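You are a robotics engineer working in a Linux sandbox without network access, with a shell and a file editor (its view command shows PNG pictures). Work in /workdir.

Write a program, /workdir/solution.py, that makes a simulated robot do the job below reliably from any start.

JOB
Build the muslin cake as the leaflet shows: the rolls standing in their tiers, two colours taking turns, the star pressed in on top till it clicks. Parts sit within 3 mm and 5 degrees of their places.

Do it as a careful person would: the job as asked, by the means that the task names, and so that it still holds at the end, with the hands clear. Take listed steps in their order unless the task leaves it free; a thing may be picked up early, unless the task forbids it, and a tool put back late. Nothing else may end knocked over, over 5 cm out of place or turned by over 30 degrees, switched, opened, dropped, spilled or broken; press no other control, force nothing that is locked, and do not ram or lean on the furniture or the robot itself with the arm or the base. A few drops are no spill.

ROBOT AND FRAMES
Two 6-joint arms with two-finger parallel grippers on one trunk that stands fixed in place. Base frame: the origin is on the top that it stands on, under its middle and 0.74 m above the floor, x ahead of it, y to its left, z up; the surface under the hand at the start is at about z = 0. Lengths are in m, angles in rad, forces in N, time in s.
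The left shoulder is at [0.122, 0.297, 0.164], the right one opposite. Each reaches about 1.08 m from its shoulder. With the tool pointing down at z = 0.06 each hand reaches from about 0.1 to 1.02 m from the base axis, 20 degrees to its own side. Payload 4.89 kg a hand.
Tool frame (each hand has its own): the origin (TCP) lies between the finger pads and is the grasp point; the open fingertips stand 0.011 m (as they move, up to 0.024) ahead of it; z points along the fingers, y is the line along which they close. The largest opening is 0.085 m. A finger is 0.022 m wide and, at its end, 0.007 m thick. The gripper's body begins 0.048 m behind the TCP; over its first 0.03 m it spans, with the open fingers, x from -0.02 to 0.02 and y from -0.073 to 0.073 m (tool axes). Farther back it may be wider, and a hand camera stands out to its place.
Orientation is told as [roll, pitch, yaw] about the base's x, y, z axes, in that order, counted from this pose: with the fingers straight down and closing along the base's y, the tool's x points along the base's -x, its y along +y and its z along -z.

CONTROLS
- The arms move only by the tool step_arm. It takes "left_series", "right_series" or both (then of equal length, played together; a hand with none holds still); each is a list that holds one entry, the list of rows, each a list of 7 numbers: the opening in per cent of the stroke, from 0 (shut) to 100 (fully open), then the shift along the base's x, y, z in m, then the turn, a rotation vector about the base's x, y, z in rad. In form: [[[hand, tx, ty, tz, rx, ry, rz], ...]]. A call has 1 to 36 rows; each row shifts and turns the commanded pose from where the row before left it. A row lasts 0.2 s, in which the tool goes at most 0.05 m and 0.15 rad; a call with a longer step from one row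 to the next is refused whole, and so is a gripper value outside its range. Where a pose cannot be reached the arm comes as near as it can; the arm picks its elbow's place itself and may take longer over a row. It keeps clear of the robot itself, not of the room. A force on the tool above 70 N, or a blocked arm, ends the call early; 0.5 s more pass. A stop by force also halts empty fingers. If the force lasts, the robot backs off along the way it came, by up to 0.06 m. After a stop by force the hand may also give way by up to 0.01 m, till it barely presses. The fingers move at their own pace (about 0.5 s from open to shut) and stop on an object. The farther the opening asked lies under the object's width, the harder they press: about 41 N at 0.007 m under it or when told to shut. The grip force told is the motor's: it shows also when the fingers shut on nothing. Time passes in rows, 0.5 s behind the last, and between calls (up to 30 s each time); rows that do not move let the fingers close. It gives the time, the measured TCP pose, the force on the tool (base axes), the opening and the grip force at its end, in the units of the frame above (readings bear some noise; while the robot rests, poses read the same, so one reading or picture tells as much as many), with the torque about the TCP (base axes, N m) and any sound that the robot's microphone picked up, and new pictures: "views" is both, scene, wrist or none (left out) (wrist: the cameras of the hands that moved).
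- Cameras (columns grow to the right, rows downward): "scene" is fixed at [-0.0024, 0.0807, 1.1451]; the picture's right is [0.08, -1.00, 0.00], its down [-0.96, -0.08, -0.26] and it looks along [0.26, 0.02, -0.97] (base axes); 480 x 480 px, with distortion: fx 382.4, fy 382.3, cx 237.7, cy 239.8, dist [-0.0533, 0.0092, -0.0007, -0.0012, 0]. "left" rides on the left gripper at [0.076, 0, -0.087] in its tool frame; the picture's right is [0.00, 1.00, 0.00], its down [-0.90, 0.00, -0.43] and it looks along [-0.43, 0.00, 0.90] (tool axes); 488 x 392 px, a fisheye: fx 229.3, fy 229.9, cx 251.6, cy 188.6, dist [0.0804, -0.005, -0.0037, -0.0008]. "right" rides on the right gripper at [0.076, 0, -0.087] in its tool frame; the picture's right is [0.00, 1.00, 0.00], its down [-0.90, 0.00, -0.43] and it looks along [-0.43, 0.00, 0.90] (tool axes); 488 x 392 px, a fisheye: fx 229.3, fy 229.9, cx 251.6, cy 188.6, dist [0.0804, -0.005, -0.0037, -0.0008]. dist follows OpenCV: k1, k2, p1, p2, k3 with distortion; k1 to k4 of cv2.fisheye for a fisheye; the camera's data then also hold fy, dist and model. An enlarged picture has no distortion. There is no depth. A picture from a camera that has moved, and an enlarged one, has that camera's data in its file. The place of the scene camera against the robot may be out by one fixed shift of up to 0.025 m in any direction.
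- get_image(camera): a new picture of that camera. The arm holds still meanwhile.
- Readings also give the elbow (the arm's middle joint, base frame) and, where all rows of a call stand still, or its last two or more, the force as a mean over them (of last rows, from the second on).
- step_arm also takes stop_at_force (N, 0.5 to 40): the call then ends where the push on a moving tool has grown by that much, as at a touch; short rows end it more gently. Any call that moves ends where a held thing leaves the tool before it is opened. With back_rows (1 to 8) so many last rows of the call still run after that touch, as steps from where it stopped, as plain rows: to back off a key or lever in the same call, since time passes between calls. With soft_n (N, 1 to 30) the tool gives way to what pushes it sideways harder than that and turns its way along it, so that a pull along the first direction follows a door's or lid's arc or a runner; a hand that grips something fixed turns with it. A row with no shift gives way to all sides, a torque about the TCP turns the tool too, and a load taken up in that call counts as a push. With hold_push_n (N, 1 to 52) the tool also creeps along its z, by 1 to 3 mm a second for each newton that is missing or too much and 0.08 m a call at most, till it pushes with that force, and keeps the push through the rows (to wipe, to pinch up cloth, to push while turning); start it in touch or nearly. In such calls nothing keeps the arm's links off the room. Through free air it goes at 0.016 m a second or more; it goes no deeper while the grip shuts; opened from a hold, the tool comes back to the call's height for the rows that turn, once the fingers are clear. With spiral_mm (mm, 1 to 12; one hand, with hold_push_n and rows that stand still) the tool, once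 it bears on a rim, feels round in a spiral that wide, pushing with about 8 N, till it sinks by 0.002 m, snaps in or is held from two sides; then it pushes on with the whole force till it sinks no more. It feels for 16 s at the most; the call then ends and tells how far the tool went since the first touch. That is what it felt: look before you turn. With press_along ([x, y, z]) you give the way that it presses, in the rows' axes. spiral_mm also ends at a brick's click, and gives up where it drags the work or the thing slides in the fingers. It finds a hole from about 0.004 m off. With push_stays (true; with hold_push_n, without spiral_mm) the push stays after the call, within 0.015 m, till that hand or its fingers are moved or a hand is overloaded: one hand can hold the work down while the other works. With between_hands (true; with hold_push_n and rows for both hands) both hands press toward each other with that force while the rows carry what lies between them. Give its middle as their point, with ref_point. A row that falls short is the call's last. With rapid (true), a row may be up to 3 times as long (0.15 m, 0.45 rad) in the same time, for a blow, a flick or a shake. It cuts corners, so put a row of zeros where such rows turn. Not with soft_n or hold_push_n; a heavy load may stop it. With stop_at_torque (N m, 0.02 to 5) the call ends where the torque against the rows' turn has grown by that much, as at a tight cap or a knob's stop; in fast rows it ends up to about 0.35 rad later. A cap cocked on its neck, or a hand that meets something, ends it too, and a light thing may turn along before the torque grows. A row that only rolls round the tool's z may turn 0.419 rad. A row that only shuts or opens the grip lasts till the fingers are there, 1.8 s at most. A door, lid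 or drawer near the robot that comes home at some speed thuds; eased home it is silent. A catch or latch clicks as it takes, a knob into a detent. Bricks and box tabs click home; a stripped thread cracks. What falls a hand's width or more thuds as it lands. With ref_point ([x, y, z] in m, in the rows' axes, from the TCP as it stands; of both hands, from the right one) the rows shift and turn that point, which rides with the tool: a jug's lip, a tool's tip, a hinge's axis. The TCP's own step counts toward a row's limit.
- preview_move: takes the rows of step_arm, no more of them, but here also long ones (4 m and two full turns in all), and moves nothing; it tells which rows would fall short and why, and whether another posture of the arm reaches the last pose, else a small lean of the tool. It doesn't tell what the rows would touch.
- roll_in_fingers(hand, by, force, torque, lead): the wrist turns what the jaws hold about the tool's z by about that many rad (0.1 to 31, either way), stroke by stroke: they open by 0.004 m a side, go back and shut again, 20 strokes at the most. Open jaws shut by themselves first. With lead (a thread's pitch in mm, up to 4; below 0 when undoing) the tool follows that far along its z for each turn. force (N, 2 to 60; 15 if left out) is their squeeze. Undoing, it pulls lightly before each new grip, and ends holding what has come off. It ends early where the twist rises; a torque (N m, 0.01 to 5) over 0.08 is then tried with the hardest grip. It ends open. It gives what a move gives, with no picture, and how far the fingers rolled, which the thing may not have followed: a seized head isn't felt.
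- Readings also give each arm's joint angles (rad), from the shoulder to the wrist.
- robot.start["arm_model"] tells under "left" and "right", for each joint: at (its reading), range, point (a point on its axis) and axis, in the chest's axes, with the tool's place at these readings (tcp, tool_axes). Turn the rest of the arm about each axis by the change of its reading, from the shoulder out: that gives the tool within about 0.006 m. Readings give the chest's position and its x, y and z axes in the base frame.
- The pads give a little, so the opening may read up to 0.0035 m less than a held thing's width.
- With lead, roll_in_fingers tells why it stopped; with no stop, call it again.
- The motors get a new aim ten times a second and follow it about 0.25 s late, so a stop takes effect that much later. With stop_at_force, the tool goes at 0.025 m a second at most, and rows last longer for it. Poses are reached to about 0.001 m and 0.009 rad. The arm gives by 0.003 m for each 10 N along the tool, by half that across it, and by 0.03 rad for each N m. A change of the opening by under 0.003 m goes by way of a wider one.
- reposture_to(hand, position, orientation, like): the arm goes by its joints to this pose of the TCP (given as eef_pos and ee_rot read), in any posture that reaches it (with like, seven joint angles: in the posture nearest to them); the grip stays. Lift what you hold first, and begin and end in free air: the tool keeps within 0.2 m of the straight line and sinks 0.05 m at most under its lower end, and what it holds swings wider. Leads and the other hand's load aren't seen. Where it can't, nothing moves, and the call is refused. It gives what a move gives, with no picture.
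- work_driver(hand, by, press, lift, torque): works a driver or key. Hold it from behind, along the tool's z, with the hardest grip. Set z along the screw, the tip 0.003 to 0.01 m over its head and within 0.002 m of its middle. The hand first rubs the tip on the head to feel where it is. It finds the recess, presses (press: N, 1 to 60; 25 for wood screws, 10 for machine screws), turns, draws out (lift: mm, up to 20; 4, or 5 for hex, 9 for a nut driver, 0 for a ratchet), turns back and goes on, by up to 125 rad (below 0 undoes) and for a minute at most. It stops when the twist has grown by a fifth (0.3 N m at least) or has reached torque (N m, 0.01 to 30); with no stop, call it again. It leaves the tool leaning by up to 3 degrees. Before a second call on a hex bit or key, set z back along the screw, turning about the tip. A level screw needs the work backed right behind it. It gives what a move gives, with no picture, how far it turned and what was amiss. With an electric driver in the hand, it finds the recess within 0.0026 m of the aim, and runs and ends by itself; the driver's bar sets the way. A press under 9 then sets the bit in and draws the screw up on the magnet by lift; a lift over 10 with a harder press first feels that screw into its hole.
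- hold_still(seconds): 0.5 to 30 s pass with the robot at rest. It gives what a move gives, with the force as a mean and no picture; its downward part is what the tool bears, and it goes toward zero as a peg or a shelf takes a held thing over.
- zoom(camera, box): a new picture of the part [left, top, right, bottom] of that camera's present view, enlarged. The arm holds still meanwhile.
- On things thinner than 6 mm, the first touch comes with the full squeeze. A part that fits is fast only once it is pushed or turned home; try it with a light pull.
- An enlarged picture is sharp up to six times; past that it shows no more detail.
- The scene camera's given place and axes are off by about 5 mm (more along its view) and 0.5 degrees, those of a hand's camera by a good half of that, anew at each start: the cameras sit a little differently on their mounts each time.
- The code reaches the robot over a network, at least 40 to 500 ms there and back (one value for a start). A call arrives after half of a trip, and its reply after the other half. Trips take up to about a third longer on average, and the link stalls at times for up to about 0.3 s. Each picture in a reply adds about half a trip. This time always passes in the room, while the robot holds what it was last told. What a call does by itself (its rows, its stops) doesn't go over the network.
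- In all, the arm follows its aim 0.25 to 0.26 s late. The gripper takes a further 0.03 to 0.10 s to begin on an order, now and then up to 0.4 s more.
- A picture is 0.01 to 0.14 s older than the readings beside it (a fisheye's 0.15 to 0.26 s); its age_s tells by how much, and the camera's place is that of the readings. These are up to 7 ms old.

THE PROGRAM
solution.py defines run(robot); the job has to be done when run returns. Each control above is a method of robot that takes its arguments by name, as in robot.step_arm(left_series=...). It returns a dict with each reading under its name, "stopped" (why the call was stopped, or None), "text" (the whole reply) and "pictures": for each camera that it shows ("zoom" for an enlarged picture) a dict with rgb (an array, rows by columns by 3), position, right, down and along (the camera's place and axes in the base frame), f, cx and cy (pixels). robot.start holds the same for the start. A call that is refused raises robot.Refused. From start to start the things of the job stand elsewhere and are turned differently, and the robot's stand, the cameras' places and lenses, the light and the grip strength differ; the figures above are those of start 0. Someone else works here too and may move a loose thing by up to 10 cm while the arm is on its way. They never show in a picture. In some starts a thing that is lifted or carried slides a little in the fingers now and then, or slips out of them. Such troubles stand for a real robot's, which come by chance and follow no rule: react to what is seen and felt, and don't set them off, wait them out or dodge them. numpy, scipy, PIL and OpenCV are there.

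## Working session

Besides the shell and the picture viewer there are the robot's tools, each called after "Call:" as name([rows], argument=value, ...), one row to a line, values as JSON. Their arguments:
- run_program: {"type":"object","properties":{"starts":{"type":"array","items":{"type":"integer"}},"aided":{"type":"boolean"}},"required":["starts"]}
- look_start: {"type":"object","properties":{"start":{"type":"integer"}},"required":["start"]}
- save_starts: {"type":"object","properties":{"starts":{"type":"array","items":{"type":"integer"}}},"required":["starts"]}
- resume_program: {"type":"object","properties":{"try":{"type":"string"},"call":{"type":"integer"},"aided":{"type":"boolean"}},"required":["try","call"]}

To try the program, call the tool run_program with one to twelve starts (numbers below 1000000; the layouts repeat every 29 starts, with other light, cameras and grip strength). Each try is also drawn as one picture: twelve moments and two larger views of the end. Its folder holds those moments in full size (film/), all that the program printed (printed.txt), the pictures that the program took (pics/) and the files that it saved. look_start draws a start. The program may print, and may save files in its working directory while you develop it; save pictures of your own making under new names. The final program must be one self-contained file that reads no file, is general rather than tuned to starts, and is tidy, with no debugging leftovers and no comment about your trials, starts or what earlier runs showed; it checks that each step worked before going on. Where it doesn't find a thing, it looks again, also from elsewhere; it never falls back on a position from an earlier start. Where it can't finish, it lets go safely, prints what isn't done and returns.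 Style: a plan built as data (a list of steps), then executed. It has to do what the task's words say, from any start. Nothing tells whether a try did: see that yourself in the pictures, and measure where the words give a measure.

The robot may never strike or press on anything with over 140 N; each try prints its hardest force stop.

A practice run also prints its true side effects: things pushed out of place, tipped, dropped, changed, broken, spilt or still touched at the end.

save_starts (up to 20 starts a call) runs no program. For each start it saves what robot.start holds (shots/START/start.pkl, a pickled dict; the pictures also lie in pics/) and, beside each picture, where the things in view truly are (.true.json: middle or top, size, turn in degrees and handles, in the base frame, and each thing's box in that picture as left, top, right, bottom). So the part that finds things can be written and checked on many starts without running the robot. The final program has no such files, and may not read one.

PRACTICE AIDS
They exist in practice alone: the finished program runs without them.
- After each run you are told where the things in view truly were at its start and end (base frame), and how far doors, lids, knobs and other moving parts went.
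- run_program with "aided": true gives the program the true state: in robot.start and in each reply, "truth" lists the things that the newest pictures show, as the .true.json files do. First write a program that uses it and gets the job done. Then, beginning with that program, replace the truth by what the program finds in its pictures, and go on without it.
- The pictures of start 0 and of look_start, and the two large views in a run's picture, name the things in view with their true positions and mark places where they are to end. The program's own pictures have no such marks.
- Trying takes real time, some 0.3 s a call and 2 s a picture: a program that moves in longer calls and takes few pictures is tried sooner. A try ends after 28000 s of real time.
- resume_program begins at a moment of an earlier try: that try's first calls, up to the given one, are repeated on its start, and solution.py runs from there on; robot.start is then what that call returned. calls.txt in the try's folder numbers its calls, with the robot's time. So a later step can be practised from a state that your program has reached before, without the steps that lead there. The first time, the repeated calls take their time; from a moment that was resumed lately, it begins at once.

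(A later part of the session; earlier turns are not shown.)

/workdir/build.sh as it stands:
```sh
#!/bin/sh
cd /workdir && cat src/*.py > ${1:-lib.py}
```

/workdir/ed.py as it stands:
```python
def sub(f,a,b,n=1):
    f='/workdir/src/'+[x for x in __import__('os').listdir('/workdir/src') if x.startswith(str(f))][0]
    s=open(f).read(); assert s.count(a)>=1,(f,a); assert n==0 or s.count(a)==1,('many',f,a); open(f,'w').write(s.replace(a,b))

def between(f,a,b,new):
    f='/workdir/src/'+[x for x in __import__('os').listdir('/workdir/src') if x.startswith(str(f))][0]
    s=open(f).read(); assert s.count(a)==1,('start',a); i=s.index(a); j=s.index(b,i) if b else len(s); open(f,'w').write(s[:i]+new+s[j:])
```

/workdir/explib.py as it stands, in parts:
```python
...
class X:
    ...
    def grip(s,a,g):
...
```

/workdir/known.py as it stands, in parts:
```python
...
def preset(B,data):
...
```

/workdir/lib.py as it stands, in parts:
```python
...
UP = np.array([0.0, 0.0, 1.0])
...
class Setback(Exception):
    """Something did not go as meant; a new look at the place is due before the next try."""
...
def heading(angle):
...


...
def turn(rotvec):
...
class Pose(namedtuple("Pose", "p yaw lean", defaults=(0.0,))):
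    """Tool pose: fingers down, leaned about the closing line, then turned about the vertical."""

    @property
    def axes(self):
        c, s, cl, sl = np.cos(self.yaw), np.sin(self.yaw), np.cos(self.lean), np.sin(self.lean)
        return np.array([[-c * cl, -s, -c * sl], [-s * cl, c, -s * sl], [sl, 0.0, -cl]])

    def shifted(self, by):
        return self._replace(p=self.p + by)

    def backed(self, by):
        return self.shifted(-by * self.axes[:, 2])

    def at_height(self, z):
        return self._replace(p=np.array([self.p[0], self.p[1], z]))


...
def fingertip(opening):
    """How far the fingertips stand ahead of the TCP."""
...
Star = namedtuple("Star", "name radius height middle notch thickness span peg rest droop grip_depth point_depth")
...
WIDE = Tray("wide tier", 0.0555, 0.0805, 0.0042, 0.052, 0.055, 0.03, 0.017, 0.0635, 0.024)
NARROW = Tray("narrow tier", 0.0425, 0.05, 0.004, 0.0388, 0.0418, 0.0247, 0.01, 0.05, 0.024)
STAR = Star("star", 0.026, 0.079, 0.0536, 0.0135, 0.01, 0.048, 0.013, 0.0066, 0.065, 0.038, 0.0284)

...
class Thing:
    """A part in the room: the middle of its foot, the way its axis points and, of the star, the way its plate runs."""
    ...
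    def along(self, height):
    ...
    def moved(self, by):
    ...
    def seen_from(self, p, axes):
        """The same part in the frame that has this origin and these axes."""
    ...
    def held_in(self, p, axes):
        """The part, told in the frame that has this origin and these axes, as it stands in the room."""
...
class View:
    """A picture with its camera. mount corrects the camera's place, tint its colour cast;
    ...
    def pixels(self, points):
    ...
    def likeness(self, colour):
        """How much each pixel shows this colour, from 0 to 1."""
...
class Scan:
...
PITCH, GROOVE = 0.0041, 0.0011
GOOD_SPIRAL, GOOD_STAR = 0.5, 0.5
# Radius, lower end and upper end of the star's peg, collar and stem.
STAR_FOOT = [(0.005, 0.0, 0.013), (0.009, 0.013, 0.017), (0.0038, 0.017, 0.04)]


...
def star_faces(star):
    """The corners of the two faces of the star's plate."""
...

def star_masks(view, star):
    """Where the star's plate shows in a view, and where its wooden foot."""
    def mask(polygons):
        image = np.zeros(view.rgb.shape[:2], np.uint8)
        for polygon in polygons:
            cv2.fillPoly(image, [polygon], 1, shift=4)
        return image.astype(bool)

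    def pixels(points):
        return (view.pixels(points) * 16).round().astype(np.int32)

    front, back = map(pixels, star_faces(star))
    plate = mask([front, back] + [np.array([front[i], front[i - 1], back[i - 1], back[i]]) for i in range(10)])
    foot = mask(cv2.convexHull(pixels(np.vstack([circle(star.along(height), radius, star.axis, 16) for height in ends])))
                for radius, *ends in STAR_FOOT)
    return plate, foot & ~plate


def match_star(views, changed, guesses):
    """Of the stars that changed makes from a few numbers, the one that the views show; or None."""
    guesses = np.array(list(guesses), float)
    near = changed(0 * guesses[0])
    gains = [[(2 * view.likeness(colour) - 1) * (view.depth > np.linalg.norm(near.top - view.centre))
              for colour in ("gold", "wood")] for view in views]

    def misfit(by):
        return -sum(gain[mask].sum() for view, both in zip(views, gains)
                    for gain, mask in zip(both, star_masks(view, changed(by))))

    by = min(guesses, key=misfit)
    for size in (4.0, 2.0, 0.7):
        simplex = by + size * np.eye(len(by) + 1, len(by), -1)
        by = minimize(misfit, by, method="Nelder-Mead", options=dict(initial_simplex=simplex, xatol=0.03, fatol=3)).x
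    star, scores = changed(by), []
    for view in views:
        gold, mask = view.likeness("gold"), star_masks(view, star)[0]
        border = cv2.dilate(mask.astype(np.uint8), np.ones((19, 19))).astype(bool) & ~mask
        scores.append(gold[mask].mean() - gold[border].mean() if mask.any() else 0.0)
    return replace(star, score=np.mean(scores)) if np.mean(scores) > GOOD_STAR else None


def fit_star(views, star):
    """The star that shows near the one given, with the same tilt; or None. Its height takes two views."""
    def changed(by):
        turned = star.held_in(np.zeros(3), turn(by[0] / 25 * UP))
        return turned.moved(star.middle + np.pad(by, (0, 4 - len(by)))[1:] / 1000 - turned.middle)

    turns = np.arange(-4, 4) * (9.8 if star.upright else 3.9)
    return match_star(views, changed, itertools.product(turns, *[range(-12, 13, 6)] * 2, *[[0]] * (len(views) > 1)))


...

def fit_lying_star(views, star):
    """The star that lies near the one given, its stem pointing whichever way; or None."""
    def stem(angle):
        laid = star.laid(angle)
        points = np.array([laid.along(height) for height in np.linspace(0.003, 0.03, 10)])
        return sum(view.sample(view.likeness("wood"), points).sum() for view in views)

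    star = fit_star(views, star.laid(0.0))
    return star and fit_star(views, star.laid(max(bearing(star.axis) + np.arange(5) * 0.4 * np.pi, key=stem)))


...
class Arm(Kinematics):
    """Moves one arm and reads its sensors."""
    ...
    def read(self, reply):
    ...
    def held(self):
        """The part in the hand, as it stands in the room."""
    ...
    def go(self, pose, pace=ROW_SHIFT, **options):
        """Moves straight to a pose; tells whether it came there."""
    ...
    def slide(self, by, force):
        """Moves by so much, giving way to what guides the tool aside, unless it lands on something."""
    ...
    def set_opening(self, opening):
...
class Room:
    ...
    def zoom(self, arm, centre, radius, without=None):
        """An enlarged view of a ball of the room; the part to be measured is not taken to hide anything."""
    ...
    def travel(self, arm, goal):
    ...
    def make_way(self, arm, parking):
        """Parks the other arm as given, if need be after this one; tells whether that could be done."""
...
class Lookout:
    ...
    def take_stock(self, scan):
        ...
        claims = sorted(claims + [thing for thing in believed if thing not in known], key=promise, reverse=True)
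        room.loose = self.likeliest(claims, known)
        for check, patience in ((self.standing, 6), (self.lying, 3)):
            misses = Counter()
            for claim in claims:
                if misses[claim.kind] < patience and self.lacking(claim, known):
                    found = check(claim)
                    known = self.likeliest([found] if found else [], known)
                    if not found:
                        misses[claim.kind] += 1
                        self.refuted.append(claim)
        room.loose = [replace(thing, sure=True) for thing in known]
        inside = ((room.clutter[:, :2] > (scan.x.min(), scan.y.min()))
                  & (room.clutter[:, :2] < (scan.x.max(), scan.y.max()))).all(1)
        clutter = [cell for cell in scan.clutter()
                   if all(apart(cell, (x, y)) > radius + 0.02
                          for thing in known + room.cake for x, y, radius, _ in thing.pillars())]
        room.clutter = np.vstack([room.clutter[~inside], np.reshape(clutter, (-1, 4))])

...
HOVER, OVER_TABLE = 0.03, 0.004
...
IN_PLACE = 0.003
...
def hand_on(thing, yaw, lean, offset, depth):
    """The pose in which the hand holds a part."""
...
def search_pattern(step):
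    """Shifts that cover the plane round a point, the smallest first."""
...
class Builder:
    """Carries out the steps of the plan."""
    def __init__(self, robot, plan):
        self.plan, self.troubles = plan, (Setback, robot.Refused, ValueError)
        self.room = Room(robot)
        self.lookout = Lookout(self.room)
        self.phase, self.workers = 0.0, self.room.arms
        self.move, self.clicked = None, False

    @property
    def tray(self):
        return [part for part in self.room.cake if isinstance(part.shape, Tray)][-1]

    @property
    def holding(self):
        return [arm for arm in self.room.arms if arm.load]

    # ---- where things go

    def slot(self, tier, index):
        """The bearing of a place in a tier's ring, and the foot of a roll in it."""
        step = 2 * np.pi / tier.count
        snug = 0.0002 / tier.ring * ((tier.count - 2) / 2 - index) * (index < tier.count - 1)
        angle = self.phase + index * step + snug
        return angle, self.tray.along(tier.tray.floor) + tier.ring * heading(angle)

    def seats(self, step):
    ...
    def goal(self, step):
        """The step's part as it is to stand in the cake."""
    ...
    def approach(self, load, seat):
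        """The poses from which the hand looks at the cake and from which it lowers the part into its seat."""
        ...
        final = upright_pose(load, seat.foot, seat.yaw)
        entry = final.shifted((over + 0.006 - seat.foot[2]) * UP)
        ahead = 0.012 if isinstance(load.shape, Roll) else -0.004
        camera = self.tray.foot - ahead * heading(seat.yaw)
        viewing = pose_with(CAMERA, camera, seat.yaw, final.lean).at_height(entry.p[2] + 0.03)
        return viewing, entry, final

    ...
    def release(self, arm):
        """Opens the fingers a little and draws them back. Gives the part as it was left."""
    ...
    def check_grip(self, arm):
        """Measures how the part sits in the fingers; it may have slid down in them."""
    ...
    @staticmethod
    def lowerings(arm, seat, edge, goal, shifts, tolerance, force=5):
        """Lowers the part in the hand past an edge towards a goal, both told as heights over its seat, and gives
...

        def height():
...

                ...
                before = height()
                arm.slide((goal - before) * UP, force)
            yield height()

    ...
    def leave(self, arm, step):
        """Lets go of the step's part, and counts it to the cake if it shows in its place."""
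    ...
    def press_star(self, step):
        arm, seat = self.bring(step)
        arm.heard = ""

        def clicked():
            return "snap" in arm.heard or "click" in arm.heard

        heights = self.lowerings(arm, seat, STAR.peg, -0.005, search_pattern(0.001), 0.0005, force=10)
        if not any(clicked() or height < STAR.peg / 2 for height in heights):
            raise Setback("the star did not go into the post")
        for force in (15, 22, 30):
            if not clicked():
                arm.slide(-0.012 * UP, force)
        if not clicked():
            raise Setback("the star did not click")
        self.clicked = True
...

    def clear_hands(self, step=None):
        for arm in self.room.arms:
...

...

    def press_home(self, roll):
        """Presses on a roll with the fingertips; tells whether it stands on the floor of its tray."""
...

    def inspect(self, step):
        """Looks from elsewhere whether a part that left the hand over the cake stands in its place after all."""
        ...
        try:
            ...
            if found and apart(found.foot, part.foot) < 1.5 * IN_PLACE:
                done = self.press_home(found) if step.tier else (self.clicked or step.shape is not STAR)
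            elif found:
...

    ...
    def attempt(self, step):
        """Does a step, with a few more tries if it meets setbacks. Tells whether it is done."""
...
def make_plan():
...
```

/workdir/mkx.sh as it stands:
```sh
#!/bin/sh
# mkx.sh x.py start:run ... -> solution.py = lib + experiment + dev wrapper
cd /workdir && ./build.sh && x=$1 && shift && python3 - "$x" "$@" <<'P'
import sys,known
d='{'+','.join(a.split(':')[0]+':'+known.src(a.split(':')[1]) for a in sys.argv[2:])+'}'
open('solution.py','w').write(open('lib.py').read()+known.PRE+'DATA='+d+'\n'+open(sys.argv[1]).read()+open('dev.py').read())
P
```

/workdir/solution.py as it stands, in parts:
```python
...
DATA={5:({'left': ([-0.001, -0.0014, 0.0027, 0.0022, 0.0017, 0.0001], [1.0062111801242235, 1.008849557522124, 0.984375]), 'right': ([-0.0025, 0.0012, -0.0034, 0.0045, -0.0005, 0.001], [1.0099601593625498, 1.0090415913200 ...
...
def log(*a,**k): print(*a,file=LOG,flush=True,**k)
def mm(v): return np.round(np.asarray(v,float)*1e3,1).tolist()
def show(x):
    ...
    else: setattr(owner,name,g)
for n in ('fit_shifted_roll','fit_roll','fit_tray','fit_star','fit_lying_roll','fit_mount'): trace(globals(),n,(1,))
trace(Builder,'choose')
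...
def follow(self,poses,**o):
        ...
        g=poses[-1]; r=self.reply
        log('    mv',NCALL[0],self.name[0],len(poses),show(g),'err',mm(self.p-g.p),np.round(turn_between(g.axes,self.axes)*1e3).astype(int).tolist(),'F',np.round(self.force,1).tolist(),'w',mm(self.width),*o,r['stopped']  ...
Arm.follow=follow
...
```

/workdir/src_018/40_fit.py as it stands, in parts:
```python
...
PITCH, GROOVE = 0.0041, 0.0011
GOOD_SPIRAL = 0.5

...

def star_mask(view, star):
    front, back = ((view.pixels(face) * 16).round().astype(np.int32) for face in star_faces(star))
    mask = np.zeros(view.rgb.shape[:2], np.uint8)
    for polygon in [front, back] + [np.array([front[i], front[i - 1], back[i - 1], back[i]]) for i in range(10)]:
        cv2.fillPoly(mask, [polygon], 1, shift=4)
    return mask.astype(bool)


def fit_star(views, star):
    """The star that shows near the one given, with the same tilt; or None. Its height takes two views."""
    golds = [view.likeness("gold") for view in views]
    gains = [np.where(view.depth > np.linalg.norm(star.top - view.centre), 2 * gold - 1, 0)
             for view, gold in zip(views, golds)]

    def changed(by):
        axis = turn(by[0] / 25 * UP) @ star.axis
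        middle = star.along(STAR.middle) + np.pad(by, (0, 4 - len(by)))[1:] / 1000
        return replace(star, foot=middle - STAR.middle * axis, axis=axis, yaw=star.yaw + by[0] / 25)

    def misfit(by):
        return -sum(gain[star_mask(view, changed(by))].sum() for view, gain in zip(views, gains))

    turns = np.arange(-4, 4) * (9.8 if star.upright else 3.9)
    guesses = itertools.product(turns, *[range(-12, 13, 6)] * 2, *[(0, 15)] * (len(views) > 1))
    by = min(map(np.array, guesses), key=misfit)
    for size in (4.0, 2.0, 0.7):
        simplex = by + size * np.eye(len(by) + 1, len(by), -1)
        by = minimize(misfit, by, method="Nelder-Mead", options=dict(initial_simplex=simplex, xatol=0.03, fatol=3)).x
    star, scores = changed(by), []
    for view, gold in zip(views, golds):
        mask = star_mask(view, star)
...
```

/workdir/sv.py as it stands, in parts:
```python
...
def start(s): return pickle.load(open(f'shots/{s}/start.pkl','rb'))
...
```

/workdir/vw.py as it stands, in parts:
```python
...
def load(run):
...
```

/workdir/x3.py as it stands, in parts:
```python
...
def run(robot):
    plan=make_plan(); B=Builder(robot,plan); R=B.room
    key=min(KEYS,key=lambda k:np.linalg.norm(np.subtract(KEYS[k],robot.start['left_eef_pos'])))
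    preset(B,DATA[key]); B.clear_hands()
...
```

```bash
cd /workdir && cat > e1.py <<'E'
from ed import sub, between
sub(15,'Star("star", 0.026,','Star("star", 0.0253,')
sub(40,'GOOD_SPIRAL, GOOD_STAR = 0.5, 0.5','GOOD_SPIRAL = 0.5')
sub(40,'def match_star(views, changed, guesses):','def match_star(views, changed, guesses, least):')
sub(40,'> GOOD_STAR else','> least else')
between(40,'    turns = np.arange(-4, 4)','def fit_lying_star','''    turns, shifts = np.arange(-4, 4) * (9.8 if star.upright else 3.9), range(-12, 13, 6)
    found = match_star(views, changed, itertools.product(turns, shifts, shifts, *[[0]] * (len(views) > 1)), 0.7)
    return found if found and abs(found.foot[2] - star.foot[2]) < 0.008 else None


def fit_shifted_star(view, star, axes):
    """The star in a hand with these axes, which may have slid along the fingers or tipped between them; or None."""
    def changed(by):
        turned = star.held_in(np.zeros(3), turn(sum(by[1:]) / 50 * axes[:, 1]))
        return turned.moved(star.middle + by[0] / 1000 * axes[:, 2] - turned.middle)

    slides = range(-12, 19, 3)
    found = match_star([view], changed, itertools.product(slides, range(-15, 16, 3)), 0.55)
    if found and found.axis @ star.axis > np.cos(0.045):
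        return match_star([view], changed, zip(slides), 0.55)
    return found


''')
sub(80,'''        self.move, self.clicked = None, False
''','''        self.move = None
''')
sub(80,'''    # ---- where things go
''','''    @property
    def clicked(self):
        return any(sound in self.move.arm.heard for sound in ("snap", "click"))

    # ---- where things go
''')
sub(80,'entry = final.shifted((over + 0.006 - seat.foot[2]) * UP)','entry = final.shifted((over + 0.016 - seat.foot[2]) * UP)')
sub(80,'.at_height(entry.p[2] + 0.03)','.at_height(entry.p[2] + 0.02)')
sub(80,'''        else:
            return
        if not found:
            raise Setback(f"the {held} has shifted''','''        else:
            view = View(self.room.zoom(arm, held.along(0.035), 0.05).picture, arm.mount, arm.tint)
            found = fit_shifted_star(view, held, arm.axes)
        if not found:
            raise Setback(f"the {held} has shifted''')
between(80,'''        arm.heard = ""

        def clicked''','    def clear_hands','''        arm.heard = ""
        heights = self.lowerings(arm, seat, STAR.peg, -0.005, search_pattern(0.001), 0.0005, force=7)
        if any(self.clicked or height < STAR.peg / 2 for height in heights) and not self.clicked:
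            arm.slide(-0.008 * UP, 15)
        if not self.clicked:
            self.check_grip(arm)
            if np.linalg.norm(arm.held.foot - seat.foot) > STAR.peg / 2:
                raise Setback("the star did not go into the post")
            self.release(arm)
            raise Setback("the star has not clicked yet", seat.foot)
        self.leave(arm, step)

''')
between(80,'    def press_home(self, roll)','    def inspect','''    def press_home(self, part):
        """Presses on a roll or the star with the fingertips; tells whether it is right down in its place."""
        arm, star = self.move.arm, part.shape is STAR
        arm.opening = 0.0 if star else 0.008
        touch = Pose(part.top + fingertip(arm.opening) * UP, self.move.seat.yaw)
        self.room.make_way(arm, self.move.parking)
        self.room.travel(arm, touch.shifted(HOVER * UP))
        arm.slide(-(HOVER + (0.012 if star else 0.003)) * UP, 25 if star else 10)
        home = self.clicked if star else arm.p[2] < touch.p[2] + IN_PLACE
        arm.go(touch.shifted(HOVER * UP), 0.02)
        return home

''')
sub(80,'''                done = self.press_home(found) if step.tier else (self.clicked or step.shape is not STAR)''',
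'''                done = isinstance(step.shape, Tray) or (step.shape is STAR and self.clicked) or self.press_home(found)''')
E
python3 e1.py && python3 - <<'E'
s=open('/workdir/dev.py').read()
s=s.replace("('fit_shifted_roll',","('fit_shifted_roll','fit_shifted_star',").replace("'w',mm(self.width),","'w',mm(self.width),'G%.0f'%r[self.name+'_grip_force'] if self.load else '',")
s=s.replace("r['stopped'] or '',{k:v for k,v in r.items() if not k.startswith(('left','right','chest'))","(r['stopped'] or '').replace('the force on the tool changed by as much as was asked','F').split('; the commanded')[0],{k:v for k,v in r.items() if not k.startswith(('left','right','chest','stopped in'))")
open('/workdir/dev.py','w').write(s)
E
cat > x4.py <<'E'
KEYS={3: [0.331, 0.34, 0.338], 5: [0.56, 0.041, 0.282], 10: [0.637, 0.342, 0.29]}
def run(robot):
    plan=make_plan(); B=Builder(robot,plan); R=B.room
    key=min(KEYS,key=lambda k:np.linalg.norm(np.subtract(KEYS[k],robot.start['left_eef_pos'])))
    preset(B,DATA[key]); B.clear_hands()
    take=B.take; done=[]
    def odd(thing,move):
        if thing.shape is not STAR or done: return take(thing,move)
        arm=move.arm
        take(thing,move._replace(grip=hand_on(thing,move.grip.yaw,.12*(key==10),0,.029))); done.append(1)
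        o=arm.opening; arm.set_opening(0); arm.set_opening(0); arm.opening=o
        g=hand_on(thing,move.grip.yaw,0,0,.038); log('true load',show(arm.load)); arm.load=thing.seen_from(g.p,g.axes); log('told',show(arm.load))
    B.take=odd
    if key==5:
        sl=Arm.slide
        def weak(self,by,force):
            if self.load and self.load.shape is STAR: by=UP*max(by[2],B.goal(plan[-2]).foot[2]+.0045-self.held.foot[2]); force=3
            return sl(self,by,force)
        Arm.slide=weak
    for s in plan:
        if s.shape in (WIDE,NARROW,STAR): log('result',B.attempt(s))
    B.clear_hands()
E
./mkx.sh x4.py 5:017_start5 10:017_start10; python3 t_held.py | sed 's/.*fit err//' | paste - - -; python3 t_sts.py | paste - - - | cut -c1-170; python3 t_lys.py | tail -7
```

```text
 [ 0.   0.  -0.1] 0.0 0.89 1.0s	 [ 0.5 -0.  -0.1] 0.1 0.88 0.7s	 [-0.   0.   0.7] -0.2 0.89 0.7s
 [ 1.1  0.  -0.8] 0.2 0.84 0.7s	 [-0.5 -0.   0.6] 0.5 0.90 0.6s	 [-0.7 -0.  -0.1] 1.4 0.89 0.5s
 [-1.5  0.   2.6] 0.6 0.77 0.5s	 [1.2 0.  0.9] -0.1 0.88 0.5s	 [-3.4 -0.   5.4] -0.1 0.75 0.6s
 [-0.   0.   0.7] 0.0 0.87 0.7s	 [-0.3  0.  -0.2] 0.4 0.86 0.6s	 [-0.2  0.   1.4] 0.3 0.86 0.7s
 [-0.5 -0.   0.3] 0.0 0.77 0.6s	 [-0.2 -0.   0.5] 0.3 0.86 0.5s	 [-0.5  0.  -0.2] 1.3 0.83 0.6s
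 [-1.   0.   1.4] 0.9 0.78 0.7s	 [ 2.3 -0.  -1.2] -1.1 0.87 0.5s	 [-3.   0.   2.9] 0.2 0.81 0.7s
016_start8 two [312.  375.3   0.8] 140.0 0.93	    one z 0.0005 cam [0.3 0.1] dyaw -1.3 0.94	    one z 0.201 cam [-1.  -0.4] dyaw -0.3 0.93
016_start16 two [4.359e+02 1.900e+00 2.000e-01] 113.7 0.95	    one z -0.0002 cam [0.2 0.1] dyaw -0.7 0.92	    one z 0.201 cam [-1.4 -0.2] dyaw -0.1 0.93
016_start2 two [197.7 400.1   0.6] 92.9 0.9	    one z 0.0004 cam [0.1 0.3] dyaw -0.1 0.94	    one z 0.0 cam [ 0.6 -0.7] dyaw -0.0 0.94
    one z 0.201 cam [-0.2 -0.4] dyaw -0.3 0.94	016_start0 two [264.6 593.9   1.1] 126.4 0.93	    one z 0.0009 cam [-0.8  0.1] dyaw -0.3 0.93
    one z 0.201 cam [-1.5  0.3] dyaw 0.1 0.93	017_start10 two [3.648e+02 4.500e+02 1.000e-01] 32.0 0.92	    one z -0.0002 cam [ 0.4 -0.1] dyaw 0.8 0.94
    one z 0.201 cam [-1. -0.] dyaw 0.1 0.94	017_start5 two [311.5  30.3   0.5] 63.6 0.94	    one z 0.0001 cam [0.4 0.1] dyaw 1.0 0.94
    one z 0.201 cam [-0.4 -0.5] dyaw 0.1 0.93	017_start6 two [360.2 456.2   0.8] 112.2 0.94	    one z 0.0003 cam [ 0.  -0.2] dyaw 0.3 0.85
    one z 0.201 cam [-0.8 -0.8] dyaw -0.4 0.93	017_start7 two [516.  342.1   1.1] 117.4 0.9	    one z 0.0009 cam [-0.1  0.2] dyaw -1.1 0.93
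    one z 0.201 cam [-0.6  0.3] dyaw 0.4 0.93		
[0, 1, 2, 3] ([203.2, 304.4, 7.6], 26.4, 116.4, 0.88) standing None 10.3
[2, 3] ([203.0, 304.9, 7.3], 26.8, 116.8, 0.91) standing None 4.6
[1, 2] ([203.3, 305.1, 6.4], 26.5, 116.5, 0.88) standing None 4.8
[0, 2] ([202.5, 304.2, 8.5], 26.7, 116.7, 0.86) standing None 4.8
[2] ([203.2, 305.5, 6.6], 26.6, 116.6, 0.9) standing None 2.1
[3] ([203.2, 305.1, 6.6], 27.0, 117.0, 0.91) standing None 2.2
[1] ([203.2, 304.6, 6.6], 26.1, 116.1, 0.89) standing None 2.8
```

Call:
run_program(starts=[5,10], aided=true)

```text
start 5: the program ran to its end; ended at 757 s after 421 calls; force stops 0; side effects: none; picture: runs/021_start5/film.png
truly, at the start (base frame, m): cake board middle [0.174, -0.105, 0.059], turned 92.0 degrees; rolled muslin middle [0.503, -0.035, 0.038], turned -39.0 degrees; rolled muslin middle [0.287, 0.133, 0.038], turned 103.0 degrees; rolled muslin middle [0.237, 0.217, 0.038], turned 175.0 degrees; rolled muslin middle [0.297, 0.397, 0.038], turned 2.0 degrees; rolled muslin middle [0.217, 0.36, 0.038], turned 119.0 degrees; rolled muslin middle [0.236, 0.285, 0.038], turned 168.0 degrees; wide cake tier middle [0.475, 0.209, 0.04], turned -90.0 degrees; rolled face cloth middle [0.149, 0.041, 0.029], turned 114.0 degrees; rolled face cloth middle [0.354, -0.26, 0.029], turned -125.0 degrees; rolled face cloth middle [0.242, -0.31, 0.029], turned -48.0 degrees; rolled face cloth middle [0.389, -0.053, 0.029], turned 144.0 degrees; rolled face cloth middle [0.405, -0.198, 0.029], turned -170.0 degrees; narrow cake tier middle [0.483, -0.237, 0.025], turned -92.0 degrees; rolled sock middle [0.306, -0.403, 0.022], turned 109.0 degrees; rolled sock middle [0.353, -0.403, 0.022], turned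 -98.0 degrees
truly, at the end (base frame, m): cake board middle [0.174, -0.105, 0.059], turned 92.0 degrees; rolled muslin middle [0.503, -0.035, 0.038], turned -39.0 degrees; rolled muslin middle [0.287, 0.133, 0.038], turned 103.0 degrees; rolled muslin middle [0.237, 0.217, 0.038], turned 175.0 degrees; rolled muslin middle [0.297, 0.397, 0.038], turned 2.0 degrees; rolled muslin middle [0.217, 0.36, 0.038], turned 119.0 degrees; rolled muslin middle [0.236, 0.285, 0.038], turned 168.0 degrees; wide cake tier middle [0.173, -0.105, 0.141], turned -90.0 degrees; rolled face cloth middle [0.149, 0.041, 0.029], turned 114.0 degrees; rolled face cloth middle [0.354, -0.26, 0.029], turned -125.0 degrees; rolled face cloth middle [0.242, -0.31, 0.029], turned -48.0 degrees; rolled face cloth middle [0.389, -0.053, 0.029], turned 144.0 degrees; rolled face cloth middle [0.11, -0.276, 0.029], turned 108.0 degrees; rolled face cloth middle [0.405, -0.198, 0.029], turned -170.0 degrees; narrow cake tier middle [0.173, -0.104, 0.189], turned -92.0 degrees; rolled sock middle [0.306, -0.403, 0.022], turned 109.0 degrees
press the star in: the star is not where it was
press the star in: the star did not go into the post
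press the star in: the star is not where it was
press the star in: no gold star is in sight and reach
press the star in: no gold star is in sight and reach
press the star in: no gold star is in sight and reach

start 10: the program ran to its end; ended at 169 s after 98 calls; force stops 0; side effects: none; picture: runs/021_start10/film.png
truly, at the start (base frame, m): cake board middle [0.229, 0.075, 0.059], turned -69.0 degrees; rolled muslin middle [0.173, 0.306, 0.038], turned 14.0 degrees; rolled muslin middle [0.469, 0.214, 0.038], turned 139.0 degrees; rolled muslin middle [0.445, 0.119, 0.038], turned 108.0 degrees; rolled muslin middle [0.341, 0.302, 0.038], turned 178.0 degrees; rolled muslin middle [0.637, 0.332, 0.038], turned 38.0 degrees; rolled muslin middle [0.167, 0.382, 0.038], turned 102.0 degrees; wide cake tier middle [0.466, 0.323, 0.04], turned -91.0 degrees; rolled face cloth middle [0.424, -0.132, 0.029], turned 9.0 degrees; rolled face cloth middle [0.293, -0.23, 0.029], turned 72.0 degrees; rolled face cloth middle [0.357, -0.348, 0.029], turned 117.0 degrees; rolled face cloth middle [0.26, -0.133, 0.029], turned -107.0 degrees; rolled face cloth middle [0.511, -0.165, 0.029], turned -163.0 degrees; narrow cake tier middle [0.474, -0.015, 0.025], turned 137.0 degrees; rolled sock middle [0.546, -0.334, 0.022], turned 175.0 degrees; rolled sock middle [0.362, -0.287, 0.022], turned 85.0 degrees
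truly, at the end (base frame, m): cake board middle [0.229, 0.075, 0.059], turned -69.0 degrees; rolled muslin middle [0.469, 0.214, 0.038], turned 139.0 degrees; rolled muslin middle [0.445, 0.119, 0.038], turned 108.0 degrees; rolled muslin middle [0.341, 0.302, 0.038], turned 178.0 degrees; rolled muslin middle [0.637, 0.332, 0.038], turned 38.0 degrees; rolled muslin middle [0.167, 0.382, 0.038], turned 102.0 degrees; wide cake tier middle [0.229, 0.075, 0.141], turned -91.0 degrees; rolled face cloth middle [0.357, -0.348, 0.029], turned 117.0 degrees; rolled face cloth middle [0.23, -0.24, 0.029], turned -3.0 degrees; narrow cake tier middle [0.228, 0.076, 0.189], turned 135.0 degrees; rolled sock middle [0.261, -0.293, 0.022], turned -132.0 degrees; rolled sock middle [0.546, -0.334, 0.022], turned 175.0 degrees; rolled sock middle [0.362, -0.287, 0.022], turned 85.0 degrees; rolled sock middle [0.201, -0.362, 0.022], turned 91.0 degrees; star topper middle [0.228, 0.076, 0.239], turned -90.0 degrees; green swatch middle [0.315, -0.73, 0.018], turned -90.0 degrees
press the star in: the star is not where it was
```

```bash
cd /workdir && sed -n '/true load/,$p' runs/021_start10/log.txt | cut -c1-190 | head -24; grep -B3 "true load" runs/021_start10/log.txt | cut -c1-170; grep -o "w [0-9.]* G[0-9]*" runs/021_start10/log.txt | sort | uniq -c | sort -rn | head -8; echo; grep -B3 "true load" runs/021_start5/log.txt | cut -c1-170; sed -n '/true load/,/not where/p' runs/021_start5/log.txt | cut -c1-190 | (head -16; echo ...; tail -32)
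```

```text
true load <star [-6.2, -0.0, 71.7] ax[6.9, 0.0] s0.90>
told <star [0.0, 0.0, 65.2] ax[0.0, 0.0] s0.90>
    mv 82 l 17 P([228.5, 155.8, 315.2],1.57,0.00) err [-1.2, -0.6, -1.6] [2, 5, 5] F [0.6, -0.2, 0.2] w 10.0 G18   
    pic 83 left zoom
  fit_tray <narrow tier [228.5, 75.8, 164.0] ax[0.0, 0.0] s0.00> -> <narrow tier [228.4, 76.5, 164.0] ax[0.0, 0.0] s0.95> 0.1s T[0.4, 0.5, 0.0] cam[0.5, -0.4] tilt 0 yaw 135.0
    pic 84 left zoom
  fit_shifted_star <star [227.0, 155.3, 248.4] ax[0.3, -0.1] s0.90> -> <star [226.9, 161.8, 240.5] ax[0.3, -7.0] s0.78> 0.4s T[-0.8, 79.2, 104.7] cam[79.2, -0.4] tilt 0 yaw 135.0 narrow cake
    mv 85 l 6 P([228.4, 78.9, 303.3],1.57,0.12) err [-0.1, 0.2, -1.7] [0, 3, 7] F [0.7, 0.1, -0.7] w 10.0 G18   
    mv 86 l 5 P([228.4, 78.9, 290.3],1.57,0.12) err [0.6, 0.4, -0.8] [1, 4, 5] F [-0.6, -0.7, 0.0] w 10.0 G17 stop_at_force   
    mv 87 l 1 P([228.1, 78.4, 290.3],1.57,0.12) err [0.0, 0.5, -1.0] [1, 4, 5] F [-0.9, -0.2, -0.2] w 10.0 G18   
    mv 88 l 1 P([228.4, 78.4, 290.3],1.57,0.12) err [0.8, 1.0, -1.9] [1, 4, 5] F [0.0, 0.3, 0.6] w 10.0 G17   
    mv 89 l 1 P([228.2, 78.1, 290.3],1.57,0.12) err [0.9, 1.3, -1.8] [1, 4, 5] F [0.3, -0.9, -0.1] w 10.0 G17   
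    mv 90 l 1 P([227.9, 77.8, 290.3],1.57,0.12) err [1.2, 1.5, -1.8] [1, 4, 5] F [-0.4, -0.1, -0.6] w 10.0 G18   
    mv 91 l 8 P([227.9, 77.8, 271.2],1.57,0.12) err [0.9, 0.8, 1.7] [1, 4, 5] F [-0.9, 0.1, 0.8] w 10.0 G17 stop_at_force soft_n stopped in row 8 (left hand): F {'heard': 'snap'} 
    mv 92 l 3 P([228.8, 78.6, 269.3],1.58,0.12) err [0.0, -0.1, 3.6] [0, 4, 0] F [-0.1, -0.6, 0.2] w 10.0 G18 stop_at_force soft_n stopped in row 3 (left hand): F  
    mv 93 l 1 P([228.8, 78.5, 272.9],1.58,0.12) err [0.0, 0.0, 0.0] [0, 4, 0] F [0.4, 1.1, 0.3] w 14.9    
    mv 94 l 9 P([228.8, 82.5, 306.2],1.58,0.12) err [1.2, -0.6, 0.3] [0, 4, 0] F [0.1, -0.1, 0.9] w 14.9  stop_at_force   
    mv 95 l 3 P([228.8, 85.6, 332.0],1.58,0.12) err [-0.6, -0.2, -0.2] [0, 4, 0] F [-0.7, 0.9, -0.2] w 14.9    
    pic 96 left zoom
  fit_star <star [228.4, 76.5, 201.0] ax[0.0, 0.0] s0.00> -> <star [228.9, 75.5, 201.0] ax[0.0, 0.0] s0.93> 0.8s T[0.9, -0.5, 65.6] cam[-0.5, -0.9] tilt 0 yaw 135.0 narrow cake tier [0.084, 
result True
    mv 98 l 28 P([181.4, 843.7, 420.0],1.60,0.00) err [0.1, 0.6, 0.0] [-2, -2, 1] F [0.7, 0.3, -0.8] w 14.9    
end cpu 11 wall 155 maxrss MB 168
    mv 78 l 5 P([372.0, 454.5, 145.9],0.57,0.12) err [0.4, -0.4, -2.5] [1, 2, 2] F [0.3, -0.1, -0.6] w 10.0 G18   
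    mv 79 l 1 P([372.0, 454.5, 145.9],0.57,0.12) err [0.5, -0.4, -2.6] [-1, 1, 3] F [0.1, 0.2, 0.1] w 10.0 G18   
    mv 80 l 1 P([372.0, 454.5, 145.9],0.57,0.12) err [0.5, -0.4, -2.6] [-1, 1, 3] F [0.2, 1.1, -0.7] w 10.0 G18   
true load <star [-6.2, -0.0, 71.7] ax[6.9, 0.0] s0.90>
      9 w 10.0 G18
      6 w 19.9 G18
      5 w 34.4 G20
      4 w 10.0 G17
      1 w 34.4 G21

    mv 80 l 5 P([311.4, 30.3, 146.2],-2.03,0.00) err [1.2, -0.4, -0.0] [2, 4, -5] F [0.0, -0.4, 0.0] w 9.9 G35   
    mv 81 l 1 P([311.4, 30.3, 146.2],-2.03,0.00) err [1.2, -0.4, -0.3] [2, 4, -5] F [-1.2, -0.4, 0.4] w 9.9 G35   
    mv 82 l 1 P([311.4, 30.3, 146.2],-2.03,0.00) err [1.3, -0.4, -0.3] [2, 4, -5] F [0.3, 0.7, 0.1] w 9.9 G35   
true load <star [-0.3, 0.0, 73.7] ax[0.0, -0.0] s0.95>
true load <star [-0.3, 0.0, 73.7] ax[0.0, -0.0] s0.95>
told <star [0.0, 0.0, 65.2] ax[0.0, 0.0] s0.95>
    mv 84 l 14 P([173.7, -184.9, 315.2],-1.57,0.00) err [1.9, -0.1, -0.9] [0, -2, -2] F [-0.4, 1.0, -0.4] w 9.9 G35   
    pic 85 left zoom
  fit_tray <narrow tier [173.7, -104.9, 164.0] ax[0.0, 0.0] s0.00> -> <narrow tier [173.3, -104.5, 164.0] ax[0.0, 0.0] s0.96> 0.1s T[0.3, -0.5, 0.0] cam[0.5, 0.3] tilt 0 yaw -92.0
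    pic 86 left zoom
  fit_shifted_star <star [175.7, -185.0, 249.1] ax[-0.1, 0.0] s0.95> -> <star [175.7, -185.0, 240.9] ax[-0.1, 0.0] s0.83> 0.6s T[2.6, -81.0, 105.5] cam[81.0, 2.5] tilt 0 yaw -92.0 narrow cak
    mv 87 l 6 P([173.3, -104.5, 303.4],-1.57,-0.00) err [1.6, 0.3, -0.7] [4, 3, -1] F [0.3, -0.1, 1.0] w 9.9 G35   
    mv 88 l 5 P([173.3, -104.5, 290.4],-1.57,-0.00) err [1.1, 0.0, -0.4] [4, 3, -1] F [0.3, 1.7, 0.2] w 9.9 G35 stop_at_force   
    mv 89 l 1 P([172.6, -104.8, 290.4],-1.57,-0.00) err [1.7, 0.4, -0.4] [4, 3, -1] F [0.1, 0.7, -0.6] w 9.9 G35   
    mv 90 l 1 P([172.1, -105.1, 290.4],-1.57,-0.00) err [1.5, 0.6, -0.8] [4, 3, -1] F [-0.1, -0.5, 0.1] w 9.9 G35   
    mv 91 l 6 P([172.1, -105.1, 279.7],-1.57,-0.00) err [1.6, 0.2, 7.2] [4, 3, -1] F [-0.3, -1.0, 0.2] w 9.9 G34 stop_at_force soft_n stopped in row 4 (left hand): F  
    mv 92 l 1 P([173.7, -104.9, 290.4],-1.57,0.00) err [-0.1, 0.3, -0.3] [0, 3, 0] F [0.2, -0.4, 0.5] w 9.9 G35   
    mv 93 l 1 P([172.8, -103.7, 290.4],-1.57,0.00) err [-0.0, 0.4, -0.4] [-5, 0, -2] F [0.3, -0.8, -0.4] w 9.9 G34 stop_at_force   
    mv 94 l 6 P([172.8, -103.7, 279.3],-1.57,0.00) err [0.2, -0.0, 0.1] [-5, 0, -2] F [0.2, 0.0, 0.3] w 9.9 G35 stop_at_force soft_n   
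    mv 95 l 1 P([173.0, -103.7, 278.9],-1.57,-0.01) err [0.0, 0.2, -0.6] [0, 0, 0] F [-0.7, 0.8, -0.3] w 9.9 G35 stop_at_force soft_n   
...
```

```bash
cd /workdir && sed -n '/mv 95 /,/no gold/p' runs/021_start5/log.txt | cut -c1-190 | grep -v "wide$" | awk '!/mv [0-9]* [lr] [0-9][0-9] /' | head -70
```

```text
    mv 95 l 1 P([173.0, -103.7, 278.9],-1.57,-0.01) err [0.0, 0.2, -0.6] [0, 0, 0] F [-0.7, 0.8, -0.3] w 9.9 G35 stop_at_force soft_n   
    mv 96 l 1 P([173.0, -103.5, 278.9],-1.57,-0.01) err [-0.2, 0.1, 0.4] [0, 0, 0] F [-0.5, -1.5, -0.5] w 9.9 G35 stop_at_force soft_n   
    pic 97 left zoom
  fit_shifted_star <star [172.8, -103.8, 205.9] ax[0.0, 0.3] s0.83> -> <star [172.8, -86.2, 207.6] ax[-0.0, -18.5] s0.80> 0.3s T[-0.2, 0.5, 69.3] cam[-0.5, -0.2] tilt 0 yaw -92.0 narrow cake
!! SETBACK ('the star did not go into the post',)
    mv 102 l 1 P([300.6, 26.0, 71.4],-1.57,-0.33) err [-0.1, 0.0, 0.0] [0, 0, 0] F [0.1, -0.6, 0.1] w 15.1    
    mv 103 l 8 P([300.6, 36.1, 100.9],-1.57,-0.33) err [-0.1, 0.3, -0.6] [0, 0, 0] F [0.1, 0.1, -0.3] w 15.1  stop_at_force   
    mv 104 l 3 P([300.6, 44.5, 125.5],-1.57,-0.33) err [-0.0, 0.2, -0.6] [-2, 0, -1] F [0.4, -0.3, 0.4] w 15.1    
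  choose -> (<star [300.0, 20.0, 0.0] ax[0.0, -0.0] s0.80>, M(12.0,left,park[181.7, -843.7, 420.0],P([300.0, 20.0, 65.2],4.71,0.00),(-1.57, 0.0))) 0.2s 
    mv 107 l 5 P([300.0, 20.0, 133.2],-1.57,0.00) err [-0.6, 0.2, -0.2] [-4, 2, 2] F [0.8, 0.3, -0.6] w 24.0    
    pic 108 left zoom
  fit_star <star [300.0, 20.0, 0.0] ax[0.0, -0.0] s0.80> -> None 0.8s T[13.0, -113.0, 15.6] cam[112.9, 13.6] tilt 0 yaw 103.0 rolled muslin [0.044, 0.044, 0.075]
!! SETBACK ('the star is not where it was', array([0.3   , 0.02  , 0.0536]))
    mv 109 l 1 P([300.0, 20.0, 133.2],-1.57,0.00) err [-0.5, 0.3, -0.2] [-2, -5, 2] F [0.6, -0.7, 0.7] w 28.9    
    mv 112 l 8 P([300.0, -21.0, 259.3],-1.57,0.20) err [-0.9, 0.4, -1.1] [-3, -2, 0] F [-1.3, 1.0, -0.2] w 28.9    
    mv 118 l 7 P([300.0, 123.9, 241.1],1.57,0.45) err [-0.8, 0.9, -1.2] [0, -2, -4] F [0.6, 0.8, 0.2] w 28.9    
    mv 124 l 7 P([295.7, 32.5, 181.7],0.00,-0.25) err [0.2, 1.1, -0.7] [-2, -1, -4] F [-0.9, 0.2, -0.3] w 28.9    
    pic 125 left zoom
    pic 128 left zoom
  fit_star <star [305.0, 32.5, 0.0] ax[0.0, 0.0] s0.26> -> None 2.1s T[18.0, -100.5, 15.6] cam[-17.7, 100.5] tilt 0 yaw 103.0 rolled muslin [0.044, 0.044, 0.075]
    pic 131 left zoom
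    pic 134 left zoom
  fit_star <star [305.0, 32.5, 0.0] ax[0.0, 0.0] s0.23> -> None 2.4s T[18.0, -100.5, 15.6] cam[-18.0, 100.5] tilt 0 yaw 103.0 rolled muslin [0.044, 0.044, 0.075]
    pic 137 left zoom
    pic 140 left zoom
  fit_star <star [251.5, 32.5, 10.1] ax[57.2, 0.0] s0.26> -> None 2.1s T[18.0, -100.5, -31.4] cam[-17.9, 100.5] tilt 0 yaw 103.0 rolled muslin [0.044, 0.044, 0.075]
    pic 143 left zoom
    pic 146 left zoom
  fit_star <star [251.5, 32.5, 10.1] ax[57.2, 0.0] s0.23> -> None 2.1s T[18.0, -100.5, -31.4] cam[-18.3, 100.4] tilt 0 yaw 103.0 rolled muslin [0.044, 0.044, 0.075]
    mv 154 l 7 P([122.3, 742.6, 330.0],0.30,-0.30) err [-0.1, 1.9, 0.2] [-2, 2, -3] F [0.6, -0.4, -0.2] w 28.9    
    mv 157 l 9 P([366.1, 837.5, 330.0],-0.30,-0.30) err [0.9, 0.1, -0.7] [1, 3, 0] F [0.5, 0.6, -0.1] w 28.9    
    mv 175 l 9 P([376.2, 140.8, 330.0],-1.90,-0.30) err [-0.0, 1.4, 0.0] [0, -5, 0] F [-0.9, 0.4, 0.1] w 28.9    
    mv 178 l 9 P([109.3, 95.2, 330.0],-1.00,-0.30) err [0.7, 2.1, -0.6] [-3, -2, -3] F [-0.4, 0.2, 0.6] w 28.9    
    mv 181 l 7 P([116.3, -94.6, 330.0],-1.20,-0.30) err [-0.2, 0.9, 0.1] [-3, -4, -3] F [-0.2, 0.7, 0.1] w 28.9    
    mv 189 r 7 P([122.3, -742.6, 330.0],-0.30,-0.30) err [0.7, 0.4, 0.3] [-2, 2, 4] F [-0.2, -0.3, 0.1] w 85.1    
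    mv 192 r 9 P([366.1, -837.5, 330.0],0.30,-0.30) err [1.3, 1.7, -0.5] [3, 4, -1] F [0.1, 0.4, 0.1] w 85.1    
    mv 210 r 9 P([376.2, -140.8, 330.0],1.90,-0.30) err [1.0, 0.5, 0.7] [-5, -2, -1] F [0.2, 0.0, -0.4] w 85.1    
    mv 213 r 9 P([109.3, -95.2, 330.0],1.00,-0.30) err [1.3, 0.5, 1.1] [-3, 2, 2] F [-0.8, 0.9, 0.1] w 85.1    
    mv 216 r 7 P([116.3, 94.6, 330.0],1.20,-0.30) err [0.7, 1.5, -1.1] [-7, 3, -1] F [-0.5, -0.1, -1.0] w 85.1    
    pic 222 left zoom
    pic 225 left zoom
  fit_star <star [307.5, 32.5, 0.0] ax[0.0, 0.0] s0.34> -> None 1.9s T[20.5, -100.5, 15.6] cam[-21.1, 100.4] tilt 0 yaw 103.0 rolled muslin [0.044, 0.044, 0.075]
    pic 228 left zoom
    pic 231 left zoom
  fit_star <star [254.0, 32.5, 10.1] ax[57.2, 0.0] s0.34> -> None 1.6s T[20.5, -100.5, -31.4] cam[-20.6, 100.5] tilt 0 yaw 103.0 rolled muslin [0.044, 0.044, 0.075]
!! SETBACK ('no gold star is in sight and reach',)
```

```bash
cd /workdir && python3 vw.py 021_start5 0.7 86 97 125 128
```

```text
(no output)
```

View /workdir/pics/a.png

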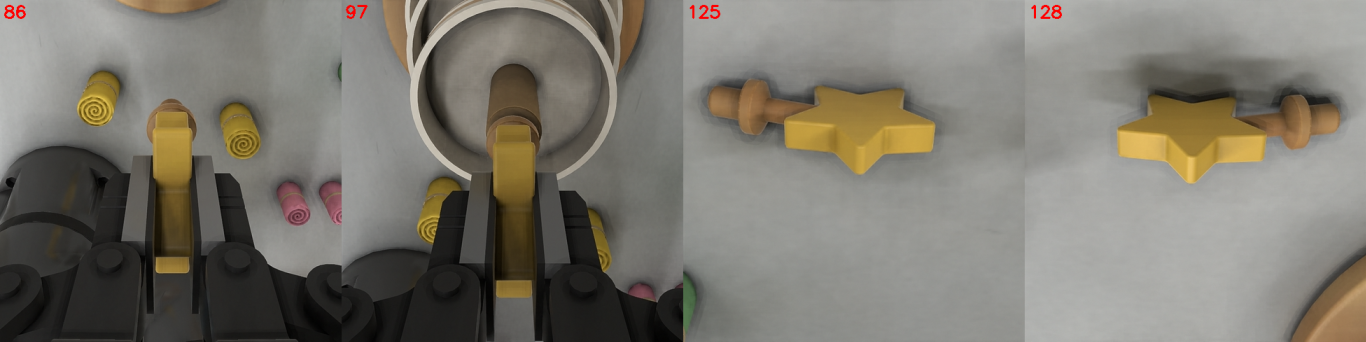

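```bash
cd /workdir && cat > t_held.py <<'E'
import vw,time,re,sys
import lib
from lib import *
src=open('lib.py').read()
def variant(expr):
    s=src[src.index('def match_star'):src.index('def fit_star')]
    s=s.replace('    def misfit(by):','    gains=[[g,%s] for g,w in gains]\n    def misfit(by):'%expr); exec(s,lib.__dict__)
ang=lambda a:round(float(np.degrees(np.arctan2(a[0],-a[2]))),1)
C=[]
for run in ('020_start10','020_start5'):
    D=[d for d in vw.load(run) if d['load']]; C+=[(d,d['load'][2:]) for d in D[:-1]]
d={d['call']:d for d in vw.load('021_start5')}; C+=[(d[c],(np.array([-.0003,0,.0737]),-UP)) for c in (86,97)]
nom=Thing(STAR,'gold',np.array([0,0,.0652]),-UP,side=heading(0))
for e in sys.argv[1:]:
    variant(e); o=[]
    for d,(f,a) in C:
        v=View(d['pic'],d['mount'],d['tint']); A=d['axes']; g=lib.fit_shifted_star(v,nom.held_in(d['p'],A),A)
        l=g and g.seen_from(d['p'],A); o.append(l and '%.0f:%.1f/%.1f/%.1f'%(ang(a),*(l.foot-f)[::2]*1e3,ang(l.axis)-ang(a)))
    print(e,*o)
E
python3 t_held.py '0*w' 'np.minimum(w,0)' 'w-blur(w,12)' '0.3*(w-blur(w,12))'
```

```text
0*w 0:-0.5/0.6/0.0 -0:0.0/0.5/0.1 0:-0.5/1.0/-0.2 -0:0.7/0.1/0.2 6:0.7/0.7/-1.2 -6:-0.1/0.2/0.3 -11:-0.7/3.3/-0.8 11:0.0/1.1/0.6 0:-0.1/0.6/-0.2 -0:-0.3/0.8/0.2 -0:-0.3/1.3/0.1 0:-0.6/0.8/-0.2 6:0.5/0.6/-0.6 -5:0.3/0.1/0.3 -12:-0.4/1.7/-0.1 12:2.1/-0.9/-1.2 -0:0.3/0.7/0.0 -0:0.3/-0.2/0.0
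np.minimum(w,0) 0:-0.5/0.5/0.0 -0:0.0/0.5/0.1 0:-0.5/0.8/-0.2 -0:0.7/0.1/0.2 6:-0.6/0.9/0.2 -6:-1.2/0.7/1.5 -11:-2.2/3.7/0.8 11:0.1/1.1/0.6 0:-0.1/0.6/-0.2 -0:-0.3/-0.2/0.2 -0:-0.3/1.3/0.1 0:-0.6/0.8/-0.2 6:-0.7/1.0/0.6 -5:-0.6/0.2/1.2 -12:-1.4/1.6/1.0 12:1.8/-1.0/-0.9 -0:0.3/0.7/0.0 -0:0.3/-0.2/0.0
w-blur(w,12) 0:-0.5/0.6/0.0 -0:0.0/0.4/0.1 0:-0.5/0.9/-0.2 -0:0.7/0.1/0.2 6:-0.2/0.8/-0.2 -6:-0.7/0.2/0.9 -11:-1.4/3.2/-0.1 11:-0.0/1.0/0.7 0:-0.1/1.0/-0.2 -0:-0.3/-0.2/0.2 -0:-0.3/1.4/0.1 0:-0.6/0.8/-0.2 6:-0.1/1.0/0.1 -5:-0.6/0.3/1.2 -12:-0.9/1.5/0.5 12:2.0/-0.9/-1.1 -0:0.3/-0.3/0.0 -0:0.3/-0.1/0.0
0.3*(w-blur(w,12)) 0:-0.5/0.8/0.0 -0:0.0/0.5/0.1 0:-0.5/0.9/-0.2 -0:0.7/0.1/0.2 6:-0.2/0.8/-0.3 -6:-0.6/0.3/0.8 -11:-1.1/3.0/-0.4 11:-0.1/1.0/0.7 0:-0.1/1.0/-0.2 -0:-0.3/0.3/0.2 -0:-0.3/1.3/0.1 0:-0.6/0.8/-0.2 6:-0.7/1.0/0.7 -5:0.2/0.1/0.4 -12:-0.9/1.5/0.5 12:2.0/-1.0/-1.1 -0:0.3/0.7/0.0 -0:0.3/-0.2/0.0
```

```bash
cd /workdir && cat > e1.py <<'E'
from ed import sub, between
sub(40,'''# Radius, lower end and upper end of the star's peg, collar and stem.
STAR_FOOT = [(0.005, 0.0, 0.013), (0.009, 0.013, 0.017), (0.0038, 0.017, 0.04)]
''','')
between(40,'def star_masks(view, star)','def fit_star','''def star_mask(view, star):
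    front, back = ((view.pixels(face) * 16).round().astype(np.int32) for face in star_faces(star))
    mask = np.zeros(view.rgb.shape[:2], np.uint8)
    for polygon in [front, back] + [np.array([front[i], front[i - 1], back[i - 1], back[i]]) for i in range(10)]:
        cv2.fillPoly(mask, [polygon], 1, shift=4)
    return mask.astype(bool)


def match_star(views, changed, guesses, least):
    """Of the stars that changed makes from a few numbers, the one whose plate the views show; or None."""
    guesses = np.array(list(guesses), float)
    near, golds = changed(0 * guesses[0]), [view.likeness("gold") for view in views]
    gains = [(2 * gold - 1) * (view.depth > np.linalg.norm(near.top - view.centre)) for view, gold in zip(views, golds)]

    def misfit(by):
        return -sum(gain[star_mask(view, changed(by))].sum() for view, gain in zip(views, gains))

    by = min(guesses, key=misfit)
    for size in (4.0, 2.0, 0.7):
        simplex = by + size * np.eye(len(by) + 1, len(by), -1)
        by = minimize(misfit, by, method="Nelder-Mead", options=dict(initial_simplex=simplex, xatol=0.03, fatol=3)).x
    star, scores = changed(by), []
    for view, gold in zip(views, golds):
        mask = star_mask(view, star)
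        border = cv2.dilate(mask.astype(np.uint8), np.ones((19, 19))).astype(bool) & ~mask
        scores.append(gold[mask].mean() - gold[border].mean() if mask.any() else 0.0)
    return replace(star, score=np.mean(scores)) if np.mean(scores) > least else None


''')
between(80,'''        heights = self.lowerings(arm, seat, STAR.peg''','    def clear_hands','''        heights = self.lowerings(arm, seat, STAR.peg, -0.005, search_pattern(0.001), 0.0005)
        if not any(self.clicked or height < STAR.peg / 3 for height in heights):
            raise Setback("the star did not go into the post")
        if not self.clicked:
            arm.slide(-0.008 * UP, 15)
        if not self.clicked:
            self.release(arm)
            raise Setback("the star has not clicked yet", seat.foot)
        self.leave(arm, step)

''')
sub(80,'def lowerings(arm, seat, edge, goal, shifts, tolerance, force=5):','def lowerings(arm, seat, edge, goal, shifts, tolerance):')
sub(80,'arm.slide((goal - before) * UP, force)','arm.slide((goal - before) * UP, 5)')
E
python3 e1.py; sed -i 's/+.0045-self/+.0032-self/' x4.py; ./mkx.sh x4.py 5:017_start5 10:017_start10
```

```text
(no output)
```

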